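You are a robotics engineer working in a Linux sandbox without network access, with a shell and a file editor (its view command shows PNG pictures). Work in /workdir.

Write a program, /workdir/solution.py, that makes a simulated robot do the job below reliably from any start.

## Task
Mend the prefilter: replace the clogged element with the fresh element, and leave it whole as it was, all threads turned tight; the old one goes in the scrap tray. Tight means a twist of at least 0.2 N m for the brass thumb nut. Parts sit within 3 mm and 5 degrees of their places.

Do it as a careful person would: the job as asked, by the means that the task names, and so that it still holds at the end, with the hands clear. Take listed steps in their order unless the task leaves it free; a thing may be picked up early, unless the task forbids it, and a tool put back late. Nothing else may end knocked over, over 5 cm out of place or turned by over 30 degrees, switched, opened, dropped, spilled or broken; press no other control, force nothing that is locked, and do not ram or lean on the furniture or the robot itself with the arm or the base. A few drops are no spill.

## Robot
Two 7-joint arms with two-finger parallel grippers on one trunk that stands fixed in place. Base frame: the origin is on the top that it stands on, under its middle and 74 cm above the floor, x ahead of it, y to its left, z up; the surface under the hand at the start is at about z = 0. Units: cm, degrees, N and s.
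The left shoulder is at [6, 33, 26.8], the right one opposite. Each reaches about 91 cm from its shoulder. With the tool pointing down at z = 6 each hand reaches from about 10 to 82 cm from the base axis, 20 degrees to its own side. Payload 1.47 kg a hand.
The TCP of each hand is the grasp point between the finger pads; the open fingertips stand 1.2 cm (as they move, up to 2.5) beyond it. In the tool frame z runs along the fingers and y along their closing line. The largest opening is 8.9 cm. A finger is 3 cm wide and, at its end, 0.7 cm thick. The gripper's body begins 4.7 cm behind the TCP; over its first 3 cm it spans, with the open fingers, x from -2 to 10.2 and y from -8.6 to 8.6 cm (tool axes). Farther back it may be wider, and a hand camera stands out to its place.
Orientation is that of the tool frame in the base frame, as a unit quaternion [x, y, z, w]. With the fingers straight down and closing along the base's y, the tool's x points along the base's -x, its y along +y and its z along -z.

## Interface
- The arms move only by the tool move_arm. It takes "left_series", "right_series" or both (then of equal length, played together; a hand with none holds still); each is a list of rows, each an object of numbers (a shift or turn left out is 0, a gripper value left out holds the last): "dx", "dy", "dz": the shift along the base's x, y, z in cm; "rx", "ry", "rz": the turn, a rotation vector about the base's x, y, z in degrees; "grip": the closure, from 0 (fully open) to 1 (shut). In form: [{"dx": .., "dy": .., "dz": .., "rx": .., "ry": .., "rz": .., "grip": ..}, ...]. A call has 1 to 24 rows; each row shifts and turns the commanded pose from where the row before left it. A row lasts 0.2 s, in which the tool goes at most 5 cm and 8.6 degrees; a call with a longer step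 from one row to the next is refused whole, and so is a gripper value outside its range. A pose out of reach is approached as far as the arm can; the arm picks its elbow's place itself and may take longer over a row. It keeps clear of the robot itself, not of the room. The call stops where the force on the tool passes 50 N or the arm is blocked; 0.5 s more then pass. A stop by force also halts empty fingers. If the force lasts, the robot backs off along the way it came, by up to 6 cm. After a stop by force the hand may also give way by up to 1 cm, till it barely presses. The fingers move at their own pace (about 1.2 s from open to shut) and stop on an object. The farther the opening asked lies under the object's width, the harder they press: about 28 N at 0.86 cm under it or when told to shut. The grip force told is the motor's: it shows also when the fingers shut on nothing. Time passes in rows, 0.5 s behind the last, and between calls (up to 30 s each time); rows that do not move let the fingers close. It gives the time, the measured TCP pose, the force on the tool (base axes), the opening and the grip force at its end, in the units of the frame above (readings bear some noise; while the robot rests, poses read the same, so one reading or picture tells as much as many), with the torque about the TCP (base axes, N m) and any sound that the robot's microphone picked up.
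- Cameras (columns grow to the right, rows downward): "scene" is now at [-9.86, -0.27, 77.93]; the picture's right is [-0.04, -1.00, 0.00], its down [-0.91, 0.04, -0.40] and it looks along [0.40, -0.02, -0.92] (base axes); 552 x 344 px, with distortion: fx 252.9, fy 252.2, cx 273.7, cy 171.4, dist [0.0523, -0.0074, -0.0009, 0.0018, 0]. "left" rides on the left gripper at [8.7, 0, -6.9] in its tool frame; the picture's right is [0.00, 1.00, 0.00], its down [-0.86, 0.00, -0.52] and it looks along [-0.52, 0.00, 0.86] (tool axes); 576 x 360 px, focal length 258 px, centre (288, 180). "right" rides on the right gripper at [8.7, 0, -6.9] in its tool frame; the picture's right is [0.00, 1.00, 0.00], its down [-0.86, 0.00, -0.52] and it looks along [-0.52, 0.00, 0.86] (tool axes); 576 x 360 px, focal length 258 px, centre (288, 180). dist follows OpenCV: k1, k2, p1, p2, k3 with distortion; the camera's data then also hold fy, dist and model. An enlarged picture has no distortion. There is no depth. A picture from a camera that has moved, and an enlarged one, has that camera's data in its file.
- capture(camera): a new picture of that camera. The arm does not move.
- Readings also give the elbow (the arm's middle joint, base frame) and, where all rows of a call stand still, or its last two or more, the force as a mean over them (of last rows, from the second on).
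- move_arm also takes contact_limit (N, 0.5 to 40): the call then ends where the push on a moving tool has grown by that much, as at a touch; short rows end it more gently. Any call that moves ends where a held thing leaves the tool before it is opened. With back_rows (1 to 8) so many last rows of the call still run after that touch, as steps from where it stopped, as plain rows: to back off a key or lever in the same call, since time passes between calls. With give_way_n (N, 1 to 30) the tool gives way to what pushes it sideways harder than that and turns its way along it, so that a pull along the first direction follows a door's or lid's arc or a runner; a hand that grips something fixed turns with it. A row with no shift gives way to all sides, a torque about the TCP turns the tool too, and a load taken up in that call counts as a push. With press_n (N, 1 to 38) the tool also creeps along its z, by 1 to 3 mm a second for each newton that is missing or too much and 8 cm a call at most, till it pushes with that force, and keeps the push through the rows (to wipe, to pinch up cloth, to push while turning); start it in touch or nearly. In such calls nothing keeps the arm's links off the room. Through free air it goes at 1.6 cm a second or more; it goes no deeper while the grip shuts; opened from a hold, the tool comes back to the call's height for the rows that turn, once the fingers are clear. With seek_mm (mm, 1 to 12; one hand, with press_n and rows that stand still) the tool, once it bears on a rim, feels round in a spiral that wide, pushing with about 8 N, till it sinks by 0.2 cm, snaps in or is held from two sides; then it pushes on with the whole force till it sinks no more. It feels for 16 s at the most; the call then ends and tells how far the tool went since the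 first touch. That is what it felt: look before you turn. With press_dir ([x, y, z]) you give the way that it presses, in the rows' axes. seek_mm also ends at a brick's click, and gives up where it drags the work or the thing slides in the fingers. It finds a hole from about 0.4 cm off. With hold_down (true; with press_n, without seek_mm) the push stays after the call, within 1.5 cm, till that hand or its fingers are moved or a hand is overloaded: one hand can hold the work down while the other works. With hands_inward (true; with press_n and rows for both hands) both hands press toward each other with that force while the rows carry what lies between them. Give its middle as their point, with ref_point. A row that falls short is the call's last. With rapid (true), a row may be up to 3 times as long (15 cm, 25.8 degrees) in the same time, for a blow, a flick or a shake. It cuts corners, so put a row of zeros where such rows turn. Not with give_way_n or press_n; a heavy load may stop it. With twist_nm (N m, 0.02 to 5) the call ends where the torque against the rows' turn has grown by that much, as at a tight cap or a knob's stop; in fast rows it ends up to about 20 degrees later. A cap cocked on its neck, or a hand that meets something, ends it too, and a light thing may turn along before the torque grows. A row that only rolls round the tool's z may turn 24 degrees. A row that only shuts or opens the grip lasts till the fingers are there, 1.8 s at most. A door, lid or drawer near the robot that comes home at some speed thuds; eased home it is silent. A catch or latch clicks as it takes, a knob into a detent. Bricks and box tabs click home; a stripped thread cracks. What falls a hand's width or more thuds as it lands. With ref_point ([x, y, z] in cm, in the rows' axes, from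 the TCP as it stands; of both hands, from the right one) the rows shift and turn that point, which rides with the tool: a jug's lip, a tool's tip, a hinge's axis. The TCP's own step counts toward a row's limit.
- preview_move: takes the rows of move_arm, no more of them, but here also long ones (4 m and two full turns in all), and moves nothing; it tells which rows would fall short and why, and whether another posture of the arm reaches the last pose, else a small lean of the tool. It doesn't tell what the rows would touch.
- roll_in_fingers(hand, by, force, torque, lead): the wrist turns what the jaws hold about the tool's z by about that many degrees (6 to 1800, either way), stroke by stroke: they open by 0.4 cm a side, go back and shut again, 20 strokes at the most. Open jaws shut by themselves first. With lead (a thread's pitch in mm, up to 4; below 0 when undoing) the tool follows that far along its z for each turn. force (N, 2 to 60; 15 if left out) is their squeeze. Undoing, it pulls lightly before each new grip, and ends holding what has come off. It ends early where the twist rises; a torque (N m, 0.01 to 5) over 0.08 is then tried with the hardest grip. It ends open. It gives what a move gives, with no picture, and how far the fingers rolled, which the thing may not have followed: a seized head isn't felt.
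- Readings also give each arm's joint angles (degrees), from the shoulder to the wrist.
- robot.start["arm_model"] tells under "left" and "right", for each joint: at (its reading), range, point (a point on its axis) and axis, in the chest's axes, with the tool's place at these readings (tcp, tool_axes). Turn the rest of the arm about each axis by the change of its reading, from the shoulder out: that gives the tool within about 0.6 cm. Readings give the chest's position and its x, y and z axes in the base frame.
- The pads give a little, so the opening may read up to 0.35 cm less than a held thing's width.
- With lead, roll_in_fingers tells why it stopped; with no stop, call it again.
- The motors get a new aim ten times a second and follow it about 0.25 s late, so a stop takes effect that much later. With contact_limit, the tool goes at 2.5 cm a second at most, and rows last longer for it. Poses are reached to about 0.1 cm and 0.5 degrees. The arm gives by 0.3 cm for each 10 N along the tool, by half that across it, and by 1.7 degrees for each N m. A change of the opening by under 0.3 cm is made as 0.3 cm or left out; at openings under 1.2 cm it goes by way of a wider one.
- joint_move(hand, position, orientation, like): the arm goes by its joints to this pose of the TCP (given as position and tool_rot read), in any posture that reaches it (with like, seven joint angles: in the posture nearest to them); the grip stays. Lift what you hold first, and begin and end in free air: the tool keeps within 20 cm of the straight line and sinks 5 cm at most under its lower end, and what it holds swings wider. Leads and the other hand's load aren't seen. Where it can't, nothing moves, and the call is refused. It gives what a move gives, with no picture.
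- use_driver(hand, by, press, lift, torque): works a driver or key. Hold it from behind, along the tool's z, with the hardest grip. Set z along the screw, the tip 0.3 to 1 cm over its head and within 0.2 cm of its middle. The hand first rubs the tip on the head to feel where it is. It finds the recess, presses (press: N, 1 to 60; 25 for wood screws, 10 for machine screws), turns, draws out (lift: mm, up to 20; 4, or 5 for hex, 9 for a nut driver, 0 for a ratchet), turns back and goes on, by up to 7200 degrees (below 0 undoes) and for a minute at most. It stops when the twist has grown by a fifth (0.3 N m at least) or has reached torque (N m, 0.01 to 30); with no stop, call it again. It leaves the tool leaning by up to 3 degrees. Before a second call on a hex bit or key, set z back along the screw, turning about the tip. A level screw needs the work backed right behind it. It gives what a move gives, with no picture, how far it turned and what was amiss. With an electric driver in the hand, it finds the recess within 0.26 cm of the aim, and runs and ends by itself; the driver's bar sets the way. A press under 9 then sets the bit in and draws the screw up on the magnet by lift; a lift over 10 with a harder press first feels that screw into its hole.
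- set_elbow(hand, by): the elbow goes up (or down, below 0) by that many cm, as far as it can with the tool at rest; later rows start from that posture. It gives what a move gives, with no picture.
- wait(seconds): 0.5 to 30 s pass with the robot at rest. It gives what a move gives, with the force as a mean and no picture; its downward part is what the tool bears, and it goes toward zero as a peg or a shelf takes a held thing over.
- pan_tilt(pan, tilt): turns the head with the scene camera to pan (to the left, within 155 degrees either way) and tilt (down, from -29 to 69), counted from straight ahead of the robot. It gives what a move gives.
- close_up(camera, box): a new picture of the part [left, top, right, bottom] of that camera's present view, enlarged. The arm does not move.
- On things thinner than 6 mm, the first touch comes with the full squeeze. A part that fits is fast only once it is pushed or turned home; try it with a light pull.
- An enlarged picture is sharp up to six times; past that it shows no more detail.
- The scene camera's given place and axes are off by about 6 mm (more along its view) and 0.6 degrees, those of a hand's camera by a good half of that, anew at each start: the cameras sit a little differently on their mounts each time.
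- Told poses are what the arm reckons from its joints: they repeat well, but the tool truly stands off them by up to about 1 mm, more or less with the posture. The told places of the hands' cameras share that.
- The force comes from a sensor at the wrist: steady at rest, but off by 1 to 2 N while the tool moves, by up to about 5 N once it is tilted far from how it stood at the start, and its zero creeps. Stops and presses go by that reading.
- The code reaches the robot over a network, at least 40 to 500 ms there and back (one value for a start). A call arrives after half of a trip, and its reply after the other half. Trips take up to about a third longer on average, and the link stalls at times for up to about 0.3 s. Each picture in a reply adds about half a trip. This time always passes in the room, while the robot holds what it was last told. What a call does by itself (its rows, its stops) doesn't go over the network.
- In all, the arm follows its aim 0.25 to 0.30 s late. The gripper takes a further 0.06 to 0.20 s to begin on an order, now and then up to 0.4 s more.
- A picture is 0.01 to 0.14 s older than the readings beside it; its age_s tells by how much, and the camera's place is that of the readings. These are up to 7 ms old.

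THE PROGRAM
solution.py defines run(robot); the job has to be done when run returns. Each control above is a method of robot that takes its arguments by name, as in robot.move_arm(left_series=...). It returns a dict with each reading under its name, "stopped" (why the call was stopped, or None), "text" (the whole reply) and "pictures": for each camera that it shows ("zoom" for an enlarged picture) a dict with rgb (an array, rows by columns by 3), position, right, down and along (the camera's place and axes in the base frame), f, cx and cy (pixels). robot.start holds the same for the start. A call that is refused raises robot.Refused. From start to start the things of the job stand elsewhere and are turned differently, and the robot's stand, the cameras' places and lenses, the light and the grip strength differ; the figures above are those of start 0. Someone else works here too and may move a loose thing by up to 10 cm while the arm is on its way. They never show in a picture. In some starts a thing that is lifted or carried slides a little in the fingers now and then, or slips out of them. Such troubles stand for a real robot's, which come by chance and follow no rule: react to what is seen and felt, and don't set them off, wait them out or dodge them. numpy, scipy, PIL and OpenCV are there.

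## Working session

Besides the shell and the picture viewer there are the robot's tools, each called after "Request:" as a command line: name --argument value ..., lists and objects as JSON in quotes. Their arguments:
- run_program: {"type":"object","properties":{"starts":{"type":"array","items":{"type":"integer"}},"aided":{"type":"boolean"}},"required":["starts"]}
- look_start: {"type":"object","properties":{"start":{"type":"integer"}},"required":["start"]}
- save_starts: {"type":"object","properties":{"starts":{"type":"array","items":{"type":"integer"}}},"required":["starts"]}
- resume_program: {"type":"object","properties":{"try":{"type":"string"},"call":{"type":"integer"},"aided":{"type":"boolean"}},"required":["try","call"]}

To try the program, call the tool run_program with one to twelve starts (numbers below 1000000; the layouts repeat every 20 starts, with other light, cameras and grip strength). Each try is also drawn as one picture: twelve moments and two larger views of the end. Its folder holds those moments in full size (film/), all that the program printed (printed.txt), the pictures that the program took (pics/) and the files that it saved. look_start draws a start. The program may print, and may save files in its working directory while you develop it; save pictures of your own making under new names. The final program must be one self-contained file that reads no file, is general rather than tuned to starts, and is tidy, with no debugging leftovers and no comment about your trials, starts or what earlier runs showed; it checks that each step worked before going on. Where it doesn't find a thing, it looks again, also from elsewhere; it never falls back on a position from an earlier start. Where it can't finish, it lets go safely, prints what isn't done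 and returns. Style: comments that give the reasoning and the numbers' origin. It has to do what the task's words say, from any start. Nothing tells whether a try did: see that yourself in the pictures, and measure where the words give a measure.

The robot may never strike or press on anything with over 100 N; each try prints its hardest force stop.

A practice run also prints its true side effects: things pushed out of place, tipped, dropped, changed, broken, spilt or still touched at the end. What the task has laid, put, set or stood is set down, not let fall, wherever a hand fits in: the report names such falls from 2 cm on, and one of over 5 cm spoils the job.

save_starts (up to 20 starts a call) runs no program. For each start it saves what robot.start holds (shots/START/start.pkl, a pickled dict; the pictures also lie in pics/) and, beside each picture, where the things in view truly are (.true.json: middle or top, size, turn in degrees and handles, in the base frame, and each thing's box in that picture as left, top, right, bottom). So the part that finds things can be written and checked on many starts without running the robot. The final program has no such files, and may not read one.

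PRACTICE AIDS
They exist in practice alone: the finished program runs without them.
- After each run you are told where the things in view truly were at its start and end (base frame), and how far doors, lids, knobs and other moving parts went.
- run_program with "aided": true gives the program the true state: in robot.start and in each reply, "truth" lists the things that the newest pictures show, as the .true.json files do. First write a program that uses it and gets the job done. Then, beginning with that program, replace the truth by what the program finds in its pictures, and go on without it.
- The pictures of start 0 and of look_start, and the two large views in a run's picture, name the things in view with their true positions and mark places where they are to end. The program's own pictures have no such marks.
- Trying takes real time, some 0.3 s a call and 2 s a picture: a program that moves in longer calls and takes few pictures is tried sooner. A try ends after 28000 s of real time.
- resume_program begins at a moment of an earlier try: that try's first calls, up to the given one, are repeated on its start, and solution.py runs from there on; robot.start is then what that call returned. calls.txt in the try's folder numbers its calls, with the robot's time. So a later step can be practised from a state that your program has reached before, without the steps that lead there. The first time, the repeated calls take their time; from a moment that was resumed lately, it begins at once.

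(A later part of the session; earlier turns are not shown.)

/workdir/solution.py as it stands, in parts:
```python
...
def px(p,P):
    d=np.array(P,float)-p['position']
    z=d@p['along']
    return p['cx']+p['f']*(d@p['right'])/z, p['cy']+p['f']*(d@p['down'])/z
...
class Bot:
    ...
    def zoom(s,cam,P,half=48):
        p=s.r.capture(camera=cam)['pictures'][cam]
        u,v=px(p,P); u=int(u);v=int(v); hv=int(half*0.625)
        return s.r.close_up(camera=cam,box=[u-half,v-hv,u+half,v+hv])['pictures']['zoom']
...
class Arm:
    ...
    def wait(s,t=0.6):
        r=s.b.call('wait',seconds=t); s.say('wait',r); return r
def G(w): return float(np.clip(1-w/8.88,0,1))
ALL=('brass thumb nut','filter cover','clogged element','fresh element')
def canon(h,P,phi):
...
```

View /workdir/pics/m.png

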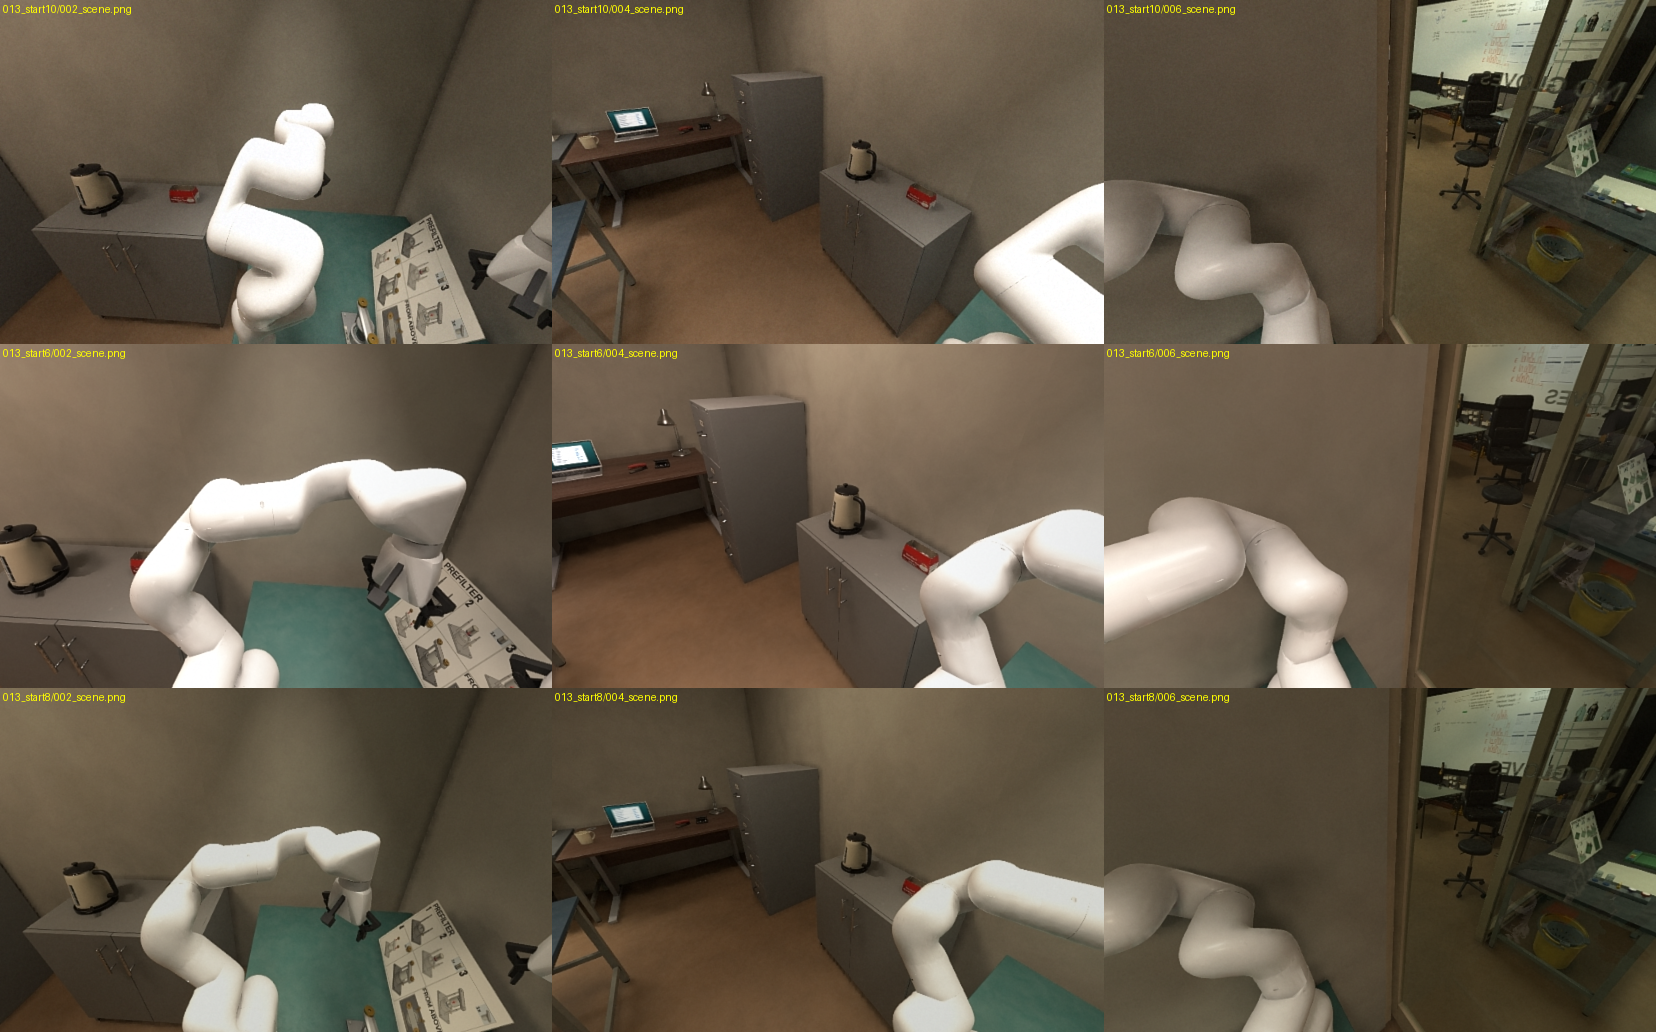

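```bash
cd /workdir; cat > dev/a_head.py <<'E'
import math

import cv2
import numpy as np
from scipy.optimize import least_squares
from scipy.spatial.transform import Rotation

E
cat > dev/b_arm.py <<'E'
OPEN = 8.88
SHOULDER = {"left": np.array([6.0, 33.0]), "right": np.array([6.0, -33.0])}
DOWN = Rotation.from_quat([0, 1, 0, 0])


class Trouble(Exception):
    """A step did not go as planned."""


def wrap(angle):
    return (angle + 180.0) % 360.0 - 180.0


def unit(angle):
    return np.array([math.cos(math.radians(angle)), math.sin(math.radians(angle))])


def bearing(vector):
    return math.degrees(math.atan2(vector[1], vector[0]))


def at(xy, z):
    return np.array([xy[0], xy[1], z], float)


def attitude(phi, lean=0.0):
    return Rotation.from_euler("yz", [lean, phi - 180.0], degrees=True) * DOWN


class Hand:
    def __init__(self, robot, side):
        self.robot, self.side, self.now = robot, side, robot.start
        self.aim, self.aim_rot = self.pos, self.rot
        self.lean = 0.0

    def read(self, key):
        return np.array(self.now[f"{self.side}_{key}"], float)

    pos = property(lambda self: self.read("position"))
    rot = property(lambda self: Rotation.from_quat(self.read("tool_rot")))
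    force = property(lambda self: self.read("wrist_force"))
    width = property(lambda self: float(self.read("gripper_width")))
    joints = property(lambda self: self.read("joint angles"))

    def outward(self, xy):
        return bearing(np.asarray(xy)[:2] - SHOULDER[self.side])

    @property
    def phi(self):
        roll = self.joints[6] * (1 if self.side == "left" else -1)
        rough = self.outward(self.pos) + roll
        return rough + wrap(bearing(self.aim_rot.apply([0, 1, 0])) + 90.0 - rough)

    def call(self, name, **args):
        self.now = getattr(self.robot, name)(**args)
        return self.now

    def play(self, rows, **options):
        for first in range(0, len(rows), 24):
            part = rows[first:first + 24]
            self.call("move_arm", **{f"{self.side}_series": part}, **options)
            for row in part:
                self.aim = self.aim + [row.get(k, 0.0) for k in ("dx", "dy", "dz")]
                turn = [row.get(k, 0.0) for k in ("rx", "ry", "rz")]
                self.aim_rot = Rotation.from_rotvec(turn, degrees=True) * self.aim_rot
            self.resync()
            if self.now["stopped"]:
                break
        return self.now["stopped"]

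    def resync(self):
        give = 0.08 + 0.035 * np.linalg.norm(self.force) * (not self.now["stopped"])
        self.aim = np.clip(self.aim, self.pos - give, self.pos + give)
        off = (self.aim_rot * self.rot.inv()).as_rotvec(degrees=True)
        off = np.where(abs(off) > 1.0, 0.0, np.clip(off, -0.4, 0.4))
        self.aim_rot = Rotation.from_rotvec(off, degrees=True) * self.rot

    def rows_to(self, pos, phi, lean, step):
        phi0, lean0 = self.phi, self.lean
        shift = pos - self.aim
        count = max(1, math.ceil(np.linalg.norm(shift) / step),
                    math.ceil(math.hypot(phi - phi0, lean - lean0) / 7.5))
        rows, last = [], self.aim_rot
        for k in range(1, count + 1):
            rot = attitude(phi0 + (phi - phi0) * k / count, lean0 + (lean - lean0) * k / count)
            values = [*(shift / count), *(rot * last.inv()).as_rotvec(degrees=True)]
            rows.append(dict(zip(("dx", "dy", "dz", "rx", "ry", "rz"), map(float, values))))
            last = rot
        return rows

    def move(self, pos=None, phi=None, lean=None, step=4.0, opening=None, **options):
        pos = self.aim.copy() if pos is None else np.asarray(pos, float)
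        phi = self.phi if phi is None else phi
        lean = self.lean if lean is None else lean
        rows = self.rows_to(pos, phi, lean, step)
        if opening is not None:
            rows[0]["grip"] = closure(opening)
        stopped = self.play(rows, **options)
        self.lean = math.degrees(math.asin(np.clip(-self.rot.apply([1, 0, 0])[2] * -1, -1, 1))) if stopped else lean
        if stopped or np.linalg.norm(self.pos - pos) > 0.6:
            raise Trouble(stopped or "a pose is out of reach")

    def grip(self, opening):
        self.play([{"grip": closure(opening)}])

    def upright_posture(self, pos, phi):
        upper, fore = 29.77, 35.2
        out, up = np.linalg.norm(pos[:2] - SHOULDER[self.side]) - 7.6, pos[2] - 2.1
        span, line = math.hypot(out, up), math.degrees(math.atan2(out, up))
        corner = lambda a, b: math.degrees(math.acos(np.clip((a * a + span * span - b * b) / (2 * a * span), -1, 1)))
        shoulder = line - corner(upper, fore) - 10.16
        elbow = line + corner(fore, upper) + 12.7 - shoulder
        mirror = -1 if self.side == "left" else 1
        azimuth = self.outward(pos)
        return [mirror * azimuth, shoulder, 0.0, elbow, 0.0, 180 - shoulder - elbow, mirror * wrap(azimuth - phi)]

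    def repose(self, pos, phi):
        pos = np.asarray(pos, float)
        self.call("joint_move", hand=self.side, position=pos.tolist(),
                  orientation=attitude(phi).as_quat().tolist(), like=self.upright_posture(pos, phi))
        self.aim, self.aim_rot, self.lean = pos, attitude(phi), 0.0
        self.resync()


def closure(opening):
    return float(np.clip(1.0 - opening / OPEN, 0.0, 1.0))

E
cat > dev/probe.py <<'E'
import pickle
np.set_printoptions(suppress=True,precision=2)
def px(p,P):
    d=np.array(P,float)-p['position']; z=d@p['along']
    return p['cx']+p['f']*(d@p['right'])/z, p['cy']+p['f']*(d@p['down'])/z
def run(robot):
    L=Hand(robot,'left'); R=Hand(robot,'right'); T={}; DATA=[]
    def note(r):
        for t in r.get('truth',[]):
            if 'centre' in t: T[t['name']]=t
    def snap(cam,tag,P=None,rad=3):
        r=robot.capture(camera=cam); note(r); p=r['pictures'][cam]
        DATA.append((tag,cam,p,R.pos,R.rot.as_quat(),r['truth']))
        for Q in ([] if P is None else P):
            u,v=px(p,Q); hv=max(31,int(p['f']*rad/np.linalg.norm(np.array(Q)-p['position']))); hu=int(hv*1.6)
            H,W=p['rgb'].shape[:2]; hv=min(hv,H//2); hu=min(hu,W//2)
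            u=int(np.clip(u,hu,W-hu)); v=int(np.clip(v,hv,H-hv))
            z=robot.close_up(camera=cam,box=[u-hu,v-hv,u+hu,v+hv])['pictures']['zoom']
            DATA.append((tag,cam+'zoom',z,R.pos,R.rot.as_quat(),r['truth']))
    def say(tag):
        e=[l for l in R.now['text'].split('\n') if not l.startswith(('left','right_','right joints','chest','head','time'))]
        print(tag,R.now['time'],R.pos,'w',R.width,'F',R.force,'J',R.joints.round(),e or '')
    note(robot.start)
    L.move([36,48,36],L.phi+(-70 if L.joints[6]>0 else 90))
    L.repose([11,82,32],85)
    R.move(R.pos+[0,0,3],135)
    R.move([20,-20,40],90); say('clear'); print(L.joints.round())
    R.repose(R.aim,90)
    robot.pan_tilt(pan=8,tilt=62)
    snap('scene','survey')
    C=np.array(T['filter cover']['centre'][:2]); N=[C+s*4.8*unit(45) for s in (-1,1)]
    snap('scene','survey',[at(C,6),T['fresh element']['centre']],8)
    snap('scene','survey',[[24,4,0]],26)
    R.move(at(C,36),135)
    for phi,z in ((135,24),(45,22),(-30,30)):
        R.move(at(C,z),phi); snap('right','cal',[at(n,13) for n in N],2.2)
    R.move(at(C,22),135)
    spots=[C+14*unit(135)+5*unit(45),C+14*unit(135)-3*unit(45)]
    try:
      for k in range(4):
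        E=np.array(T['fresh element']['centre'][:2])
        for i in range(3):
            phi=135 if (E-C)@unit(135)>-3 or k else (170 if (E-C)@unit(45)<0 else 45)
            if E[0]<20 and k==0: phi=100 if E[1]>5 else 20
            R.move(at(E,21),phi,opening=6)
            snap('right','hover',[at(E,3)],5)
            E2=np.array(T['fresh element']['centre'][:2])
            if np.linalg.norm(E2-E)<0.3: break
            print('MOVED',E,E2); E=E2
        if T['fresh element']['tilt']>10: break
        if k==0 and np.linalg.norm(E-C)<15 and (E-C)@unit(135)<-3 and phi==170: R.move(phi=45)
        R.move(at(E,9)); snap('right','near',[at(E,4)],3.5); E2=np.array(T['fresh element']['centre'][:2])
        if np.linalg.norm(E2-E)>0.3: print('MOVED late',E,E2); R.move(at(E,21)); continue
        R.move(at(E,5.8),step=1); R.grip(2.7); say('grip')
        try:
            S=spots[k%2]
            for P,ph in ((at(E,21),None),(at(S,21),135),(at(S,7),None)):
                R.move(P,ph,step=3); snap('right','held',[R.pos+[0,0,-1.5]] if P[2]==7 else None,3.5); t=T['fresh element']
                print('  held',R.now['time'],R.rot.inv().apply(np.array(t['centre'])-R.pos),t['tilt'],R.width)
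            R.play([dict(dz=-0.15)]*20,contact_limit=4); say('down')
        except Trouble as e:
            say('TROUBLE'); snap('right','lost'); print(T['fresh element']); robot.wait(seconds=2);snap('right','lost'); print(T['fresh element'])
        R.grip(6); R.move(at(R.pos,21))
    except Trouble as e: say('END '+str(e))
    pickle.dump(DATA,open('data.pkl','wb'))
E
cat dev/a_head.py dev/b_arm.py dev/probe.py > solution.py
```

```text
(no output)
```

Request:
run_program --starts '[20,21,22,23,24,25,26,27,28,29,30,31]' --aided true

```text
start 20: the program ran to its end; ended at 39 s after 34 calls; force stops 0; side effects: sf cover is still touched; picture: runs/014_start20/film.png
truly, at the start (base frame, cm): fresh element middle [31.3, 3.0, 2.5], turned 113.0 degrees; filter cover middle [26.5, 10.2, 7.7], turned -135.0 degrees; brass thumb nut middle [29.9, 13.6, 12.3], turned -135.0 degrees; brass thumb nut middle [23.1, 6.9, 12.3], turned -135.0 degrees; clogged element middle [26.5, 10.2, 6.5], turned -135.0 degrees; scrap top [17.3, -11.7, 0.4], turned -135.0 degrees; scrap tray middle [17.3, -11.7, 1.1], turned -135.0 degrees; leaflet middle [65.2, 19.3, 13.3], turned -156.0 degrees
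truly, at the end (base frame, cm): fresh element middle [31.3, 3.0, 2.5], turned 113.0 degrees; filter cover middle [26.5, 10.2, 7.7], turned -135.0 degrees; brass thumb nut middle [29.9, 13.6, 12.3], turned -135.0 degrees; brass thumb nut middle [23.1, 6.9, 12.3], turned -135.0 degrees; clogged element middle [26.5, 10.2, 6.5], turned -135.0 degrees; scrap top [17.3, -11.7, 0.4], turned -135.0 degrees; scrap tray middle [17.3, -11.7, 1.1], turned -135.0 degrees; leaflet middle [65.2, 19.3, 13.3], turned -156.0 degrees
clear 10.1 [ 19.98 -20.06  39.95] w 8.88 F [ 0.1  0.4 -0.1] J [ 32. -53.   4. 128.   4. 104. -54.] 
[-72.   3. -12.  99.   1.  79.   0.]
END a pose is out of reach 38.9 [31.47  3.1   6.44] w 6.13 F [-0.4 -4.5 11.7] J [ 36.  11.  18. 135.  -4.  34.  12.]

start 21: the program ran to its end; ended at 34 s after 27 calls; force stops 0; side effects: none; picture: runs/014_start21/film.png
truly, at the start (base frame, cm): fresh element middle [19.2, 19.4, 2.5], turned 123.0 degrees; filter cover middle [26.5, 10.3, 7.7], turned -135.0 degrees; brass thumb nut middle [29.9, 13.6, 12.3], turned -135.0 degrees; brass thumb nut middle [23.1, 6.9, 12.3], turned -135.0 degrees; clogged element middle [26.5, 10.3, 6.5], turned -135.0 degrees; scrap top [17.3, -11.7, 0.4], turned -135.0 degrees; leaflet middle [66.2, 17.6, 13.3], turned -120.0 degrees; scrap tray middle [17.3, -11.7, 1.1], turned -135.0 degrees
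truly, at the end (base frame, cm): fresh element middle [19.2, 19.4, 2.5], turned 123.0 degrees; filter cover middle [26.5, 10.3, 7.7], turned -135.0 degrees; brass thumb nut middle [29.9, 13.6, 12.3], turned -135.0 degrees; brass thumb nut middle [23.1, 6.9, 12.3], turned -135.0 degrees; clogged element middle [26.5, 10.3, 6.5], turned -135.0 degrees; scrap top [17.3, -11.7, 0.4], turned -135.0 degrees; scrap tray middle [17.3, -11.7, 1.1], turned -135.0 degrees
clear 9.7 [ 19.92 -19.99  39.93] w 8.88 F [ 0.  -0.2 -0.3] J [ 27. -53.   7. 128.   6. 104. -58.] 
[-76.   3.  -9.  99.   0.  79.   1.]
END a pose is out of reach 33.7 [21.61 16.42 21.41] w 6.0 F [-0.1 -0.3 -0.5] J [ 54.  10.  19. 107.  -4.  63. -37.] ['right hand out of reach, approached as far as the arm can: row 4 (row 4: the arm would meet the other arm; short by 1.6 cm and 5.0 degrees)']

start 22: the program ran to its end; ended at 33 s after 30 calls; force stops 1, the hardest at 50 N; side effects: none; picture: runs/014_start22/film.png
truly, at the start (base frame, cm): fresh element middle [17.3, 5.1, 2.5], turned 15.0 degrees; filter cover middle [26.5, 10.2, 7.7], turned -135.0 degrees; brass thumb nut middle [29.9, 13.6, 12.3], turned -135.0 degrees; brass thumb nut middle [23.1, 6.9, 12.3], turned -135.0 degrees; clogged element middle [26.5, 10.2, 6.5], turned -135.0 degrees; scrap top [17.3, -11.7, 0.4], turned -135.0 degrees; leaflet middle [56.8, 7.0, 13.3], turned -145.0 degrees; scrap tray middle [17.3, -11.7, 1.1], turned -135.0 degrees
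truly, at the end (base frame, cm): fresh element middle [17.3, 5.1, 2.5], turned 15.0 degrees; filter cover middle [26.5, 10.2, 7.7], turned -135.0 degrees; brass thumb nut middle [29.9, 13.6, 12.3], turned -135.0 degrees; brass thumb nut middle [23.1, 6.9, 12.3], turned -135.0 degrees; clogged element middle [26.5, 10.2, 6.5], turned -135.0 degrees; scrap top [17.3, -11.7, 0.4], turned -135.0 degrees; scrap tray middle [17.3, -11.7, 1.1], turned -135.0 degrees; leaflet middle [56.8, 7.0, 13.3], turned -145.0 degrees
clear 9.8 [ 19.88 -19.98  39.94] w 8.88 F [ 0.2 -0.2 -0.2] J [ 27. -53.   7. 128.   6. 104. -58.] 
[-72.   3. -13.  99.   1.  79.   0.]
END stopped in row 4 (right hand): the force on the tool passed its limit at 50 N (the readings are from after the stop); the commanded pose is now the measured one 33.1 [17.29  5.21 11.05] w 6.0 F [ 0.  -0.2 -0.1] J [ 50.  -3.  23. 141.   2.  42. -28.] ['stops so far: 1, the hardest at 50 N', 'stopped in row 4 (right hand): the force on the tool passed its limit at 50 N (the readings are from after the stop); the commanded pose is now the measured one']

start 23: the program ran to its end; ended at 52 s after 49 calls; force stops 0; side effects: none; picture: runs/014_start23/film.png
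truly, at the start (base frame, cm): fresh element middle [32.2, 0.4, 2.5], turned -172.0 degrees; filter cover middle [26.5, 10.2, 7.7], turned -135.0 degrees; brass thumb nut middle [29.9, 13.6, 12.3], turned -135.0 degrees; brass thumb nut middle [23.1, 6.9, 12.3], turned -135.0 degrees; clogged element middle [26.5, 10.2, 6.5], turned -135.0 degrees; scrap top [17.3, -11.7, 0.4], turned -135.0 degrees; leaflet middle [55.4, 2.8, 13.3], turned -135.0 degrees; scrap tray middle [17.3, -11.7, 1.1], turned -135.0 degrees
truly, at the end (base frame, cm): fresh element middle [26.5, 17.6, 2.2], turned -132.0 degrees; filter cover middle [26.5, 10.2, 7.7], turned -135.0 degrees; brass thumb nut middle [29.9, 13.6, 12.3], turned -135.0 degrees; brass thumb nut middle [23.1, 6.9, 12.3], turned -135.0 degrees; clogged element middle [26.5, 10.2, 6.5], turned -135.0 degrees; scrap top [17.3, -11.7, 0.4], turned -135.0 degrees; leaflet middle [55.4, 2.8, 13.3], turned -135.0 degrees; scrap tray middle [17.3, -11.7, 1.1], turned -135.0 degrees
clear 10.6 [ 19.97 -19.96  39.98] w 8.87 F [0.  0.2 0. ] J [ 27. -53.   7. 128.   6. 104. -57.] 
[-71.   2. -14.  99.   1.  78.   0.]
grip 40.3 [32.13  0.45  5.83] w 3.13 F [0.2 0.2 0. ] J [ 34.   9.  18. 138.  -5.  34.  11.] 
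  held 42.1 [-0.01  0.04  3.32] 0 3.13
TROUBLE 44.9 [23.43 17.31 21.02] w 3.13 F [0.1 0.  0. ] J [ 44.  14.  30. 104.  -8.  63. -34.] ['right hand out of reach, approached as far as the arm can: row 10 (row 10: the arm would meet the other arm; short by 1.3 cm and 4.0 degrees)']
{'name': 'fresh element', 'centre': [23.4, 17.3, 17.7], 'size': [3.2, 3.2, 5.0], 'yaw': -107.0, 'tilt': 0, 'foot_top_z': [15.2, 20.2]}
{'name': 'fresh element', 'centre': [23.4, 17.3, 17.7], 'size': [3.2, 3.2, 5.0], 'yaw': -107.0, 'tilt': 0, 'foot_top_z': [15.2, 20.2]}
MOVED [23.4 17.3] [26.5 17.6]

start 24: the program ran to its end; ended at 86 s after 67 calls; force stops 0; side effects: none; picture: runs/014_start24/film.png
truly, at the start (base frame, cm): fresh element middle [17.1, 0.8, 2.5], turned 151.0 degrees; filter cover middle [26.5, 10.2, 7.7], turned -135.0 degrees; brass thumb nut middle [29.9, 13.6, 12.3], turned -135.0 degrees; brass thumb nut middle [23.1, 6.9, 12.3], turned -135.0 degrees; clogged element middle [26.5, 10.2, 6.5], turned -135.0 degrees; scrap top [17.3, -11.7, 0.4], turned -135.0 degrees; scrap tray middle [17.3, -11.7, 1.1], turned -135.0 degrees; leaflet middle [61.3, 20.1, 13.3], turned -121.0 degrees
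truly, at the end (base frame, cm): fresh element middle [14.4, 17.9, 2.5], turned -134.0 degrees; filter cover middle [26.5, 10.2, 7.7], turned -135.0 degrees; brass thumb nut middle [23.1, 6.9, 12.3], turned -135.0 degrees; clogged element middle [26.5, 10.2, 6.5], turned -135.0 degrees; scrap top [17.3, -11.7, 0.4], turned -135.0 degrees; scrap tray middle [17.3, -11.7, 1.1], turned -135.0 degrees
clear 10.4 [ 19.92 -20.03  39.93] w 8.88 F [0.  0.  0.1] J [ 26. -53.   7. 128.   6. 104. -58.] 
[-80.   2.  -4.  99.   0.  79.   1.]
grip 47.1 [17.02  0.73  5.87] w 3.16 F [-0.2 -0.1  0.4] J [ 39.  -3.  33. 152.   3.  30.  50.] 
  held 49.2 [ 0.12 -0.04  3.34] 0 3.16
TROUBLE 52.8 [19.1  16.14 21.1 ] w 3.16 F [-0.6 -0.1 -0.2] J [ 48.   9.  28. 110.  -5.  62. -18.] ['right hand out of reach, approached as far as the arm can: row 11 (row 11: the arm would meet the other arm; short by 0.4 cm and 2.0 degrees)']
{'name': 'fresh element', 'centre': [19.1, 16.2, 17.7], 'size': [3.2, 3.2, 5.0], 'yaw': -132.0, 'tilt': 0, 'foot_top_z': [15.2, 20.2]}
{'name': 'fresh element', 'centre': [19.1, 16.2, 17.7], 'size': [3.2, 3.2, 5.0], 'yaw': -132.0, 'tilt': 0, 'foot_top_z': [15.2, 20.2]}
MOVED [19.1 16.2] [19.5 16.2]
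grip 69.9 [19.42 16.18  5.87] w 3.16 F [-0.1  0.1  0.2] J [ 48.  24.  28. 119. -17.  41. -48.] 
  held 72.0 [-0.06  0.03  3.37] 0 3.16
  held 73.6 [-0.04 -0.    3.4 ] 0 3.16
TROUBLE 75.7 [14.42 17.95 12.01] w 3.16 F [-0.1  0.2 -0.1] J [ 52.  19.  31. 115. -13.  49. -46.] ['right hand out of reach, approached as far as the arm can: row 4 (row 4: the arm would meet the other arm; short by 2.2 cm and 0.0 degrees)']
{'name': 'fresh element', 'centre': [14.4, 17.9, 8.7], 'size': [3.2, 3.2, 5.0], 'yaw': -134.0, 'tilt': 0, 'foot_top_z': [6.2, 11.2]}
{'name': 'fresh element', 'centre': [14.4, 17.9, 8.7], 'size': [3.2, 3.2, 5.0], 'yaw': -134.0, 'tilt': 0, 'foot_top_z': [6.2, 11.2]}
END a pose is out of reach 86.1 [14.36 17.84 11.55] w 6.01 F [-0.4  0.1  0. ] J [ 51.  19.  32. 116. -13.  49. -45.] ['right hand out of reach, approached as far as the arm can: row 4 (row 4: the arm would meet the other arm; short by 2.5 cm and 0.0 degrees)']

start 25: the program ran to its end; ended at 62 s after 64 calls; force stops 0; side effects: none; picture: runs/014_start25/film.png
truly, at the start (base frame, cm): fresh element middle [35.4, 1.6, 2.5], turned 132.0 degrees; filter cover middle [33.6, 17.3, 7.7], turned -135.0 degrees; brass thumb nut middle [37.0, 20.7, 12.3], turned -135.0 degrees; brass thumb nut middle [30.2, 13.9, 12.3], turned -135.0 degrees; clogged element middle [33.6, 17.3, 6.5], turned -135.0 degrees; scrap top [24.4, -4.6, 0.4], turned -135.0 degrees; leaflet middle [59.5, 5.9, 13.3], turned -134.0 degrees; scrap tray middle [24.4, -4.6, 1.1], turned -135.0 degrees
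truly, at the end (base frame, cm): fresh element middle [31.3, 28.7, 1.6], turned 140.0 degrees; filter cover middle [33.6, 17.3, 7.7], turned -135.0 degrees; brass thumb nut middle [37.0, 20.7, 12.3], turned -135.0 degrees; brass thumb nut middle [30.2, 13.9, 12.3], turned -135.0 degrees; clogged element middle [33.6, 17.3, 6.5], turned -135.0 degrees; scrap top [24.4, -4.6, 0.4], turned -135.0 degrees; leaflet middle [59.5, 5.9, 13.3], turned -134.0 degrees; scrap tray middle [24.4, -4.6, 1.1], turned -135.0 degrees
clear 10.8 [ 19.99 -20.05  39.97] w 8.87 F [-0.2 -0.1  0.2] J [ 27. -53.   7. 128.   6. 104. -57.] 
[-72.   2. -13.  99.   1.  78.   0.]
grip 36.1 [35.4   1.58  5.8 ] w 3.13 F [0.1 0.  0. ] J [  42.   13.    8.  132.   -4.   35. -118.] 
  held 38.0 [-0.02 -0.    3.29] 0 3.13
TROUBLE 40.5 [28.98 24.51 20.95] w 3.13 F [-0.2  0.  -0.5] J [ 60.  31.  11.  78.  -6.  72. -71.] ['right hand out of reach, approached as far as the arm can: row 9 (row 9: the arm would meet the other arm; short by 0.9 cm and 1.0 degrees)']
{'name': 'fresh element', 'centre': [29.0, 24.6, 17.7], 'size': [3.2, 3.2, 5.0], 'yaw': 104.0, 'tilt': 0, 'foot_top_z': [15.2, 20.2]}
{'name': 'fresh element', 'centre': [29.0, 24.6, 17.7], 'size': [3.2, 3.2, 5.0], 'yaw': 104.0, 'tilt': 0, 'foot_top_z': [15.2, 20.2]}
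grip 51.7 [29.01 24.54  5.78] w 3.16 F [ 0.1 -0.1  0. ] J [ 60.  40.  10.  89.  -8.  52. -62.] 
  held 53.5 [0.09 0.19 3.15] 0 3.16
TROUBLE 54.5 [28.09 24.61 20.97] w 3.16 F [-0.2  0.2 -0.4] J [ 61.  30.  11.  79.  -6.  71. -63.] ['right hand out of reach, approached as far as the arm can: row 1 (row 1: the arm would meet the other arm; short by 1.5 cm and 0.0 degrees)']
{'name': 'fresh element', 'centre': [28.1, 24.7, 17.7], 'size': [3.2, 3.2, 5.0], 'yaw': 114.0, 'tilt': 0, 'foot_top_z': [15.2, 20.2]}
{'name': 'fresh element', 'centre': [28.1, 24.7, 17.7], 'size': [3.2, 3.2, 5.0], 'yaw': 114.0, 'tilt': 0, 'foot_top_z': [15.2, 20.2]}
MOVED [28.1 24.7] [31.3 28.7]

start 26: the program ran to its end; ended at 51 s after 46 calls; force stops 0; side effects: none; picture: runs/014_start26/film.png
truly, at the start (base frame, cm): fresh element middle [33.3, 12.9, 2.5], turned -24.0 degrees; filter cover middle [23.0, 6.7, 7.7], turned -135.0 degrees; brass thumb nut middle [26.4, 10.1, 12.3], turned -135.0 degrees; brass thumb nut middle [19.6, 3.3, 12.3], turned -135.0 degrees; clogged element middle [23.0, 6.7, 6.5], turned -135.0 degrees; scrap top [13.4, -10.5, 0.4], turned -148.0 degrees; leaflet middle [60.8, 10.7, 13.3], turned -126.0 degrees; scrap tray middle [13.4, -10.5, 1.1], turned -148.0 degrees
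truly, at the end (base frame, cm): fresh element middle [27.2, 21.6, 1.6], turned -39.0 degrees; filter cover middle [23.0, 6.7, 7.7], turned -135.0 degrees; brass thumb nut middle [26.4, 10.1, 12.3], turned -135.0 degrees; brass thumb nut middle [19.6, 3.3, 12.3], turned -135.0 degrees; clogged element middle [23.0, 6.7, 6.5], turned -135.0 degrees; scrap top [13.4, -10.5, 0.4], turned -148.0 degrees; scrap tray middle [13.4, -10.5, 1.1], turned -148.0 degrees; leaflet middle [60.8, 10.7, 13.3], turned -126.0 degrees
clear 9.9 [ 19.94 -20.06  39.92] w 8.88 F [-0.2 -0.3 -0.1] J [ 32. -53.   5. 128.   4. 104. -54.] 
[-72.   3. -13.  99.   0.  79.   0.]
grip 39.3 [33.37 12.92  5.77] w 3.16 F [-0.1 -0.2  0. ] J [ 54.  26.   6. 113.  -4.  42. -73.] 
  held 41.2 [0.01 0.04 3.24] 0 3.16
TROUBLE 43.1 [23.76 17.1  20.95] w 3.16 F [ 0.1 -0.1 -0.1] J [ 58.  13.  13. 104.  -3.  63. -62.] ['right hand out of reach, approached as far as the arm can: row 5 (row 5: the arm would meet the other arm; short by 2.5 cm and 0.0 degrees)']
{'name': 'fresh element', 'centre': [23.7, 17.1, 17.7], 'size': [3.2, 3.2, 5.0], 'yaw': -24.0, 'tilt': 0, 'foot_top_z': [15.2, 20.2]}
{'name': 'fresh element', 'centre': [23.8, 17.1, 17.7], 'size': [3.2, 3.2, 5.0], 'yaw': -24.0, 'tilt': 0, 'foot_top_z': [15.2, 20.2]}
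MOVED [23.8 17.1] [27.2 21.6]
END a pose is out of reach 50.8 [23.96 17.22 20.94] w 6.0 F [0.1 0.1 0.2] J [ 58.  13.  13. 104.  -3.  63. -62.] ['right hand out of reach, approached as far as the arm can: row 1 (row 1: the arm would meet the other arm; short by 2.6 cm and 0.0 degrees)']

start 27: the program ran to its end; ended at 64 s after 64 calls; force stops 0; side effects: none; picture: runs/014_start27/film.png
truly, at the start (base frame, cm): fresh element middle [16.4, 9.5, 2.5], turned 180.0 degrees; filter cover middle [26.5, 10.2, 7.7], turned -135.0 degrees; brass thumb nut middle [29.9, 13.6, 12.3], turned -135.0 degrees; brass thumb nut middle [23.1, 6.9, 12.3], turned -135.0 degrees; clogged element middle [26.5, 10.2, 6.5], turned -135.0 degrees; scrap top [15.9, -4.9, 0.4], turned -132.0 degrees; leaflet middle [58.0, 6.0, 13.3], turned -138.0 degrees
truly, at the end (base frame, cm): fresh element middle [14.4, 18.0, 2.5], turned -173.0 degrees; filter cover middle [26.5, 10.2, 7.7], turned -135.0 degrees; brass thumb nut middle [29.9, 13.6, 12.3], turned -135.0 degrees; brass thumb nut middle [23.1, 6.9, 12.3], turned -135.0 degrees; clogged element middle [26.5, 10.2, 6.5], turned -135.0 degrees; scrap top [15.9, -4.9, 0.4], turned -132.0 degrees; scrap tray middle [15.9, -4.9, 1.1], turned -132.0 degrees
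clear 10.0 [ 19.98 -20.03  40.04] w 8.87 F [-0.2  0.4  0.2] J [ 23. -53.   8. 128.   7. 105. -60.] 
[-76.   2.  -9.  99.   0.  78.   0.]
grip 38.3 [16.37  9.51  5.89] w 3.12 F [ 0.  -0.1  0.5] J [ 54.  12.  22. 135.  -8.  34. -18.] 
  held 40.2 [-0.13 -0.03  3.39] 0 3.12
TROUBLE 41.5 [17.94 15.33 21.11] w 3.12 F [-0.1  0.   0.1] J [ 52.   7.  25. 112.  -3.  62. -36.] ['right hand out of reach, approached as far as the arm can: row 3 (row 3: the arm would meet the other arm; short by 2.8 cm and 7.0 degrees)']
{'name': 'fresh element', 'centre': [18.0, 15.2, 17.7], 'size': [3.2, 3.2, 5.0], 'yaw': -166.0, 'tilt': 0, 'foot_top_z': [15.2, 20.2]}
{'name': 'fresh element', 'centre': [18.0, 15.3, 17.7], 'size': [3.2, 3.2, 5.0], 'yaw': -166.0, 'tilt': 0, 'foot_top_z': [15.2, 20.2]}
grip 53.0 [17.92 15.21  5.79] w 3.15 F [ 0.1 -0.2  0.1] J [ 55.  21.  21. 122. -12.  39. -50.] 
  held 54.9 [-0.08  0.03  3.31] 0 3.15
  held 56.0 [ 0.03 -0.05  3.26] 0 3.15
TROUBLE 57.0 [14.45 17.99 20.06] w 3.15 F [-0.2 -0.1 -0.1] J [ 55.  11.  27. 109.  -6.  61. -50.] ['right hand out of reach, approached as far as the arm can: row 1 (row 1: the arm would meet the other arm; short by 1.9 cm and 0.0 degrees)']
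{'name': 'fresh element', 'centre': [14.4, 18.0, 16.8], 'size': [3.2, 3.2, 5.0], 'yaw': -172.0, 'tilt': 0, 'foot_top_z': [14.3, 19.3]}
{'name': 'fresh element', 'centre': [14.4, 18.0, 16.8], 'size': [3.2, 3.2, 5.0], 'yaw': -172.0, 'tilt': 0, 'foot_top_z': [14.3, 19.3]}
END a pose is out of reach 63.8 [14.34 17.98 19.97] w 6.0 F [0.4 0.3 0. ] J [ 55.  12.  27. 109.  -6.  61. -50.] ['right hand out of reach, approached as far as the arm can: row 1 (row 1: the arm would meet the other arm; short by 2.9 cm and 0.0 degrees)']

start 28: the program ran to its end; ended at 50 s after 44 calls; force stops 0; side effects: none; picture: runs/014_start28/film.png
truly, at the start (base frame, cm): fresh element middle [31.4, -1.1, 2.5], turned -61.0 degrees; filter cover middle [30.1, 13.8, 7.7], turned -135.0 degrees; brass thumb nut middle [33.4, 17.2, 12.3], turned -135.0 degrees; brass thumb nut middle [26.7, 10.4, 12.3], turned -135.0 degrees; clogged element middle [30.1, 13.8, 6.5], turned -135.0 degrees; scrap top [20.9, -8.1, 0.4], turned -135.0 degrees; leaflet middle [60.7, 11.5, 13.3], turned -144.0 degrees
truly, at the end (base frame, cm): fresh element middle [25.3, 20.2, 2.5], turned 11.0 degrees; filter cover middle [30.1, 13.8, 7.7], turned -135.0 degrees; brass thumb nut middle [33.4, 17.2, 12.3], turned -135.0 degrees; brass thumb nut middle [26.7, 10.4, 12.3], turned -135.0 degrees; clogged element middle [30.1, 13.8, 6.5], turned -135.0 degrees; scrap top [20.9, -8.1, 0.4], turned -135.0 degrees; scrap tray middle [20.9, -8.1, 1.1], turned -135.0 degrees; leaflet middle [60.7, 11.5, 13.3], turned -144.0 degrees
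clear 9.0 [ 19.99 -20.02  39.94] w 8.88 F [0.3 0.  0. ] J [ 24. -54.   8. 128.   7. 104. -60.] 
[-80.   3.  -4.  99.   0.  79.   1.]
grip 39.0 [31.35 -1.07  5.71] w 3.16 F [0.2 0.1 0.3] J [ 38.   7.  14. 142.  -3.  32.   9.] 
  held 40.9 [0.12 0.06 3.22] 0 3.16
TROUBLE 43.8 [25.44 20.9  21.02] w 2.65 F [0.3 0.4 0. ] J [ 49.  23.  26.  93. -10.  67. -38.] ['right hand out of reach, approached as far as the arm can: row 11 (row 11: the arm would meet the other arm; short by 2.1 cm and 6.0 degrees)', 'heard: thud', 'stopped in row 12 (right hand): the held thing left the tool; the commanded pose is now the measured one']
{'name': 'fresh element', 'centre': [25.3, 20.2, 2.5], 'size': [3.2, 3.2, 5.0], 'yaw': 11.0, 'tilt': 0, 'foot_top_z': [0.0, 5.0]}
{'name': 'fresh element', 'centre': [25.3, 20.2, 2.5], 'size': [3.2, 3.2, 5.0], 'yaw': 11.0, 'tilt': 0, 'foot_top_z': [0.0, 5.0]}
END a pose is out of reach 49.8 [25.56 20.81 21.01] w 6.03 F [0.5 0.3 0.1] J [ 49.  22.  26.  93. -10.  67. -38.] ['right hand out of reach, approached as far as the arm can: row 1 (row 1: the arm would meet the other arm; short by 0.2 cm and 7.0 degrees)']

start 29: the program ran to its end; ended at 68 s after 65 calls; force stops 0; side effects: none; picture: runs/014_start29/film.png
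truly, at the start (base frame, cm): fresh element middle [27.4, -4.0, 2.5], turned -52.0 degrees; filter cover middle [26.5, 10.2, 7.7], turned -135.0 degrees; brass thumb nut middle [29.9, 13.6, 12.3], turned -135.0 degrees; brass thumb nut middle [23.1, 6.9, 12.3], turned -135.0 degrees; clogged element middle [26.5, 10.2, 6.5], turned -135.0 degrees; scrap top [17.3, -11.7, 0.4], turned -135.0 degrees; leaflet middle [64.6, 17.2, 13.3], turned -125.0 degrees; scrap tray middle [17.3, -11.7, 1.1], turned -135.0 degrees
truly, at the end (base frame, cm): fresh element middle [12.5, 14.5, 1.6], turned -48.0 degrees; filter cover middle [26.5, 10.2, 7.7], turned -135.0 degrees; brass thumb nut middle [29.9, 13.6, 12.3], turned -135.0 degrees; brass thumb nut middle [23.1, 6.9, 12.3], turned -135.0 degrees; clogged element middle [26.5, 10.2, 6.5], turned -135.0 degrees; scrap top [17.3, -11.7, 0.4], turned -135.0 degrees; scrap tray middle [17.3, -11.7, 1.1], turned -135.0 degrees
clear 9.9 [ 19.94 -20.03  39.99] w 8.89 F [-0.3  0.1  0.6] J [ 28. -53.   6. 128.   5. 104. -56.] 
[-70.   3. -15.  99.   1.  79.   0.]
grip 41.4 [27.32 -3.95  5.88] w 3.13 F [-0.3  0.1  0.4] J [ 24.  -2.  30. 151.   2.  30.   7.] 
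  held 43.1 [ 0.07 -0.03  3.34] 0 3.13
TROUBLE 45.9 [22.16 15.95 21.06] w 3.13 F [-0.2  0.   0.3] J [ 38.  12.  36. 108.  -8.  63. -32.] ['right hand out of reach, approached as far as the arm can: row 10 (row 10: the arm would meet the other arm; short by 1.5 cm and 5.0 degrees)']
{'name': 'fresh element', 'centre': [22.1, 16.0, 17.7], 'size': [3.2, 3.2, 5.0], 'yaw': 12.0, 'tilt': 0, 'foot_top_z': [15.2, 20.2]}
{'name': 'fresh element', 'centre': [22.1, 15.9, 17.7], 'size': [3.2, 3.2, 5.0], 'yaw': 12.0, 'tilt': 0, 'foot_top_z': [15.2, 20.2]}
grip 57.5 [22.14 15.79  5.84] w 3.17 F [-0.2  0.   0. ] J [ 41.  26.  33. 117. -21.  42. -49.] 
  held 59.3 [ 0.2  -0.04  3.3 ] 0 3.17
TROUBLE 60.6 [16.84 17.29 20.98] w 3.17 F [-0.1 -0.1 -0.1] J [ 40.  12.  41. 108.  -9.  63. -51.] ['right hand out of reach, approached as far as the arm can: row 3 (row 3: the arm would meet the other arm; short by 2.4 cm and 0.0 degrees)']
{'name': 'fresh element', 'centre': [16.7, 17.4, 17.7], 'size': [3.2, 3.2, 5.0], 'yaw': 2.0, 'tilt': 0, 'foot_top_z': [15.1, 20.2]}
{'name': 'fresh element', 'centre': [16.7, 17.4, 17.7], 'size': [3.2, 3.2, 5.0], 'yaw': 2.0, 'tilt': 0, 'foot_top_z': [15.1, 20.2]}
MOVED [16.7 17.4] [12.5 14.5]

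start 30: the program ran to its end; ended at 50 s after 48 calls; force stops 0; side effects: none; picture: runs/014_start30/film.png
truly, at the start (base frame, cm): fresh element middle [11.3, 10.2, 2.5], turned 146.0 degrees; filter cover middle [33.6, 17.3, 7.7], turned -135.0 degrees; brass thumb nut middle [37.0, 20.7, 12.3], turned -135.0 degrees; brass thumb nut middle [30.2, 13.9, 12.3], turned -135.0 degrees; clogged element middle [33.6, 17.3, 6.5], turned -135.0 degrees; scrap top [24.4, -4.6, 0.4], turned -135.0 degrees; leaflet middle [56.4, 13.6, 13.3], turned -149.0 degrees; scrap tray middle [24.4, -4.6, 1.1], turned -135.0 degrees
truly, at the end (base frame, cm): fresh element middle [19.9, 15.2, 1.6], turned 118.0 degrees; filter cover middle [33.6, 17.3, 7.7], turned -135.0 degrees; brass thumb nut middle [37.0, 20.7, 12.3], turned -135.0 degrees; brass thumb nut middle [30.2, 13.9, 12.3], turned -135.0 degrees; clogged element middle [33.6, 17.3, 6.5], turned -135.0 degrees; scrap top [24.4, -4.6, 0.4], turned -135.0 degrees; scrap tray middle [24.4, -4.6, 1.1], turned -135.0 degrees; leaflet middle [56.4, 13.6, 13.3], turned -149.0 degrees
clear 9.3 [ 19.96 -20.09  39.96] w 8.89 F [0.2 0.1 0.1] J [ 37. -52.   2. 128.   2. 104. -51.] 
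[-78.   3.  -7.  99.   0.  79.   1.]
grip 37.7 [11.28 10.19  5.81] w 3.17 F [ 0.1 -0.1  0.5] J [ 64.  11.  19. 136.  -7.  34. -12.] 
  held 39.6 [ 0.07 -0.04  3.31] 0 3.17
TROUBLE 41.2 [14.2  13.73 20.94] w 3.17 F [ 0.1  0.2 -0.1] J [ 60.   2.  20. 117.  -1.  61. -25.] ['right hand out of reach, approached as far as the arm can: row 3 (row 3: the arm would meet the other arm; short by 1.0 cm and 1.0 degrees)', 'stops so far: 1', 'stopped in row 4 (left hand): the arm was blocked (arm near the other arm); the commanded pose is now the measured one']
{'name': 'fresh element', 'centre': [14.1, 13.8, 17.7], 'size': [3.2, 3.2, 5.0], 'yaw': 152.0, 'tilt': 1, 'foot_top_z': [15.2, 20.2]}
{'name': 'fresh element', 'centre': [14.0, 13.8, 17.7], 'size': [3.2, 3.2, 5.0], 'yaw': 152.0, 'tilt': 1, 'foot_top_z': [15.2, 20.2]}
MOVED [14.  13.8] [19.9 15.2]

start 31: the program ran to its end; ended at 52 s after 48 calls; force stops 0; side effects: none; picture: runs/014_start31/film.png
truly, at the start (base frame, cm): fresh element middle [14.8, 10.8, 2.5], turned 179.0 degrees; filter cover middle [26.5, 10.2, 7.7], turned -135.0 degrees; brass thumb nut middle [29.9, 13.6, 12.3], turned -135.0 degrees; brass thumb nut middle [23.1, 6.9, 12.3], turned -135.0 degrees; clogged element middle [26.5, 10.2, 6.5], turned -135.0 degrees; scrap top [17.3, -11.7, 0.4], turned -135.0 degrees; leaflet middle [50.9, 6.6, 13.3], turned -127.0 degrees; scrap tray middle [17.3, -11.7, 1.1], turned -135.0 degrees
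truly, at the end (base frame, cm): fresh element middle [20.3, 15.3, 1.6], turned 101.0 degrees; filter cover middle [26.5, 10.2, 7.7], turned -135.0 degrees; brass thumb nut middle [29.9, 13.6, 12.3], turned -135.0 degrees; brass thumb nut middle [23.1, 6.9, 12.3], turned -135.0 degrees; clogged element middle [26.5, 10.2, 6.5], turned -135.0 degrees; scrap top [17.3, -11.7, 0.4], turned -135.0 degrees; leaflet middle [50.9, 6.6, 13.3], turned -127.0 degrees; scrap tray middle [17.3, -11.7, 1.1], turned -135.0 degrees
clear 10.5 [ 19.87 -20.02  40.01] w 8.88 F [-0.2  0.3  0. ] J [ 25. -53.   8. 128.   6. 105. -58.] 
[-70.   2. -15.  99.   1.  79.   0.]
grip 39.4 [14.8  10.82  5.86] w 3.13 F [0.  0.2 0.2] J [ 56.  13.  23. 133.  -9.  35. -15.] 
  held 41.3 [ 0.05 -0.06  3.28] 0 3.13
TROUBLE 42.6 [16.2  14.19 20.98] w 3.13 F [-0.2  0.  -0.3] J [ 53.   4.  26. 116.  -2.  61. -30.] ['right hand out of reach, approached as far as the arm can: row 2 (row 2: the arm would meet the other arm; short by 2.0 cm and 5.0 degrees)']
{'name': 'fresh element', 'centre': [16.2, 14.2, 17.6], 'size': [3.2, 3.2, 5.0], 'yaw': -172.0, 'tilt': 0, 'foot_top_z': [15.1, 20.1]}
{'name': 'fresh element', 'centre': [16.2, 14.2, 17.6], 'size': [3.2, 3.2, 5.0], 'yaw': -172.0, 'tilt': 0, 'foot_top_z': [15.1, 20.1]}
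MOVED [16.2 14.2] [20.3 15.3]
```

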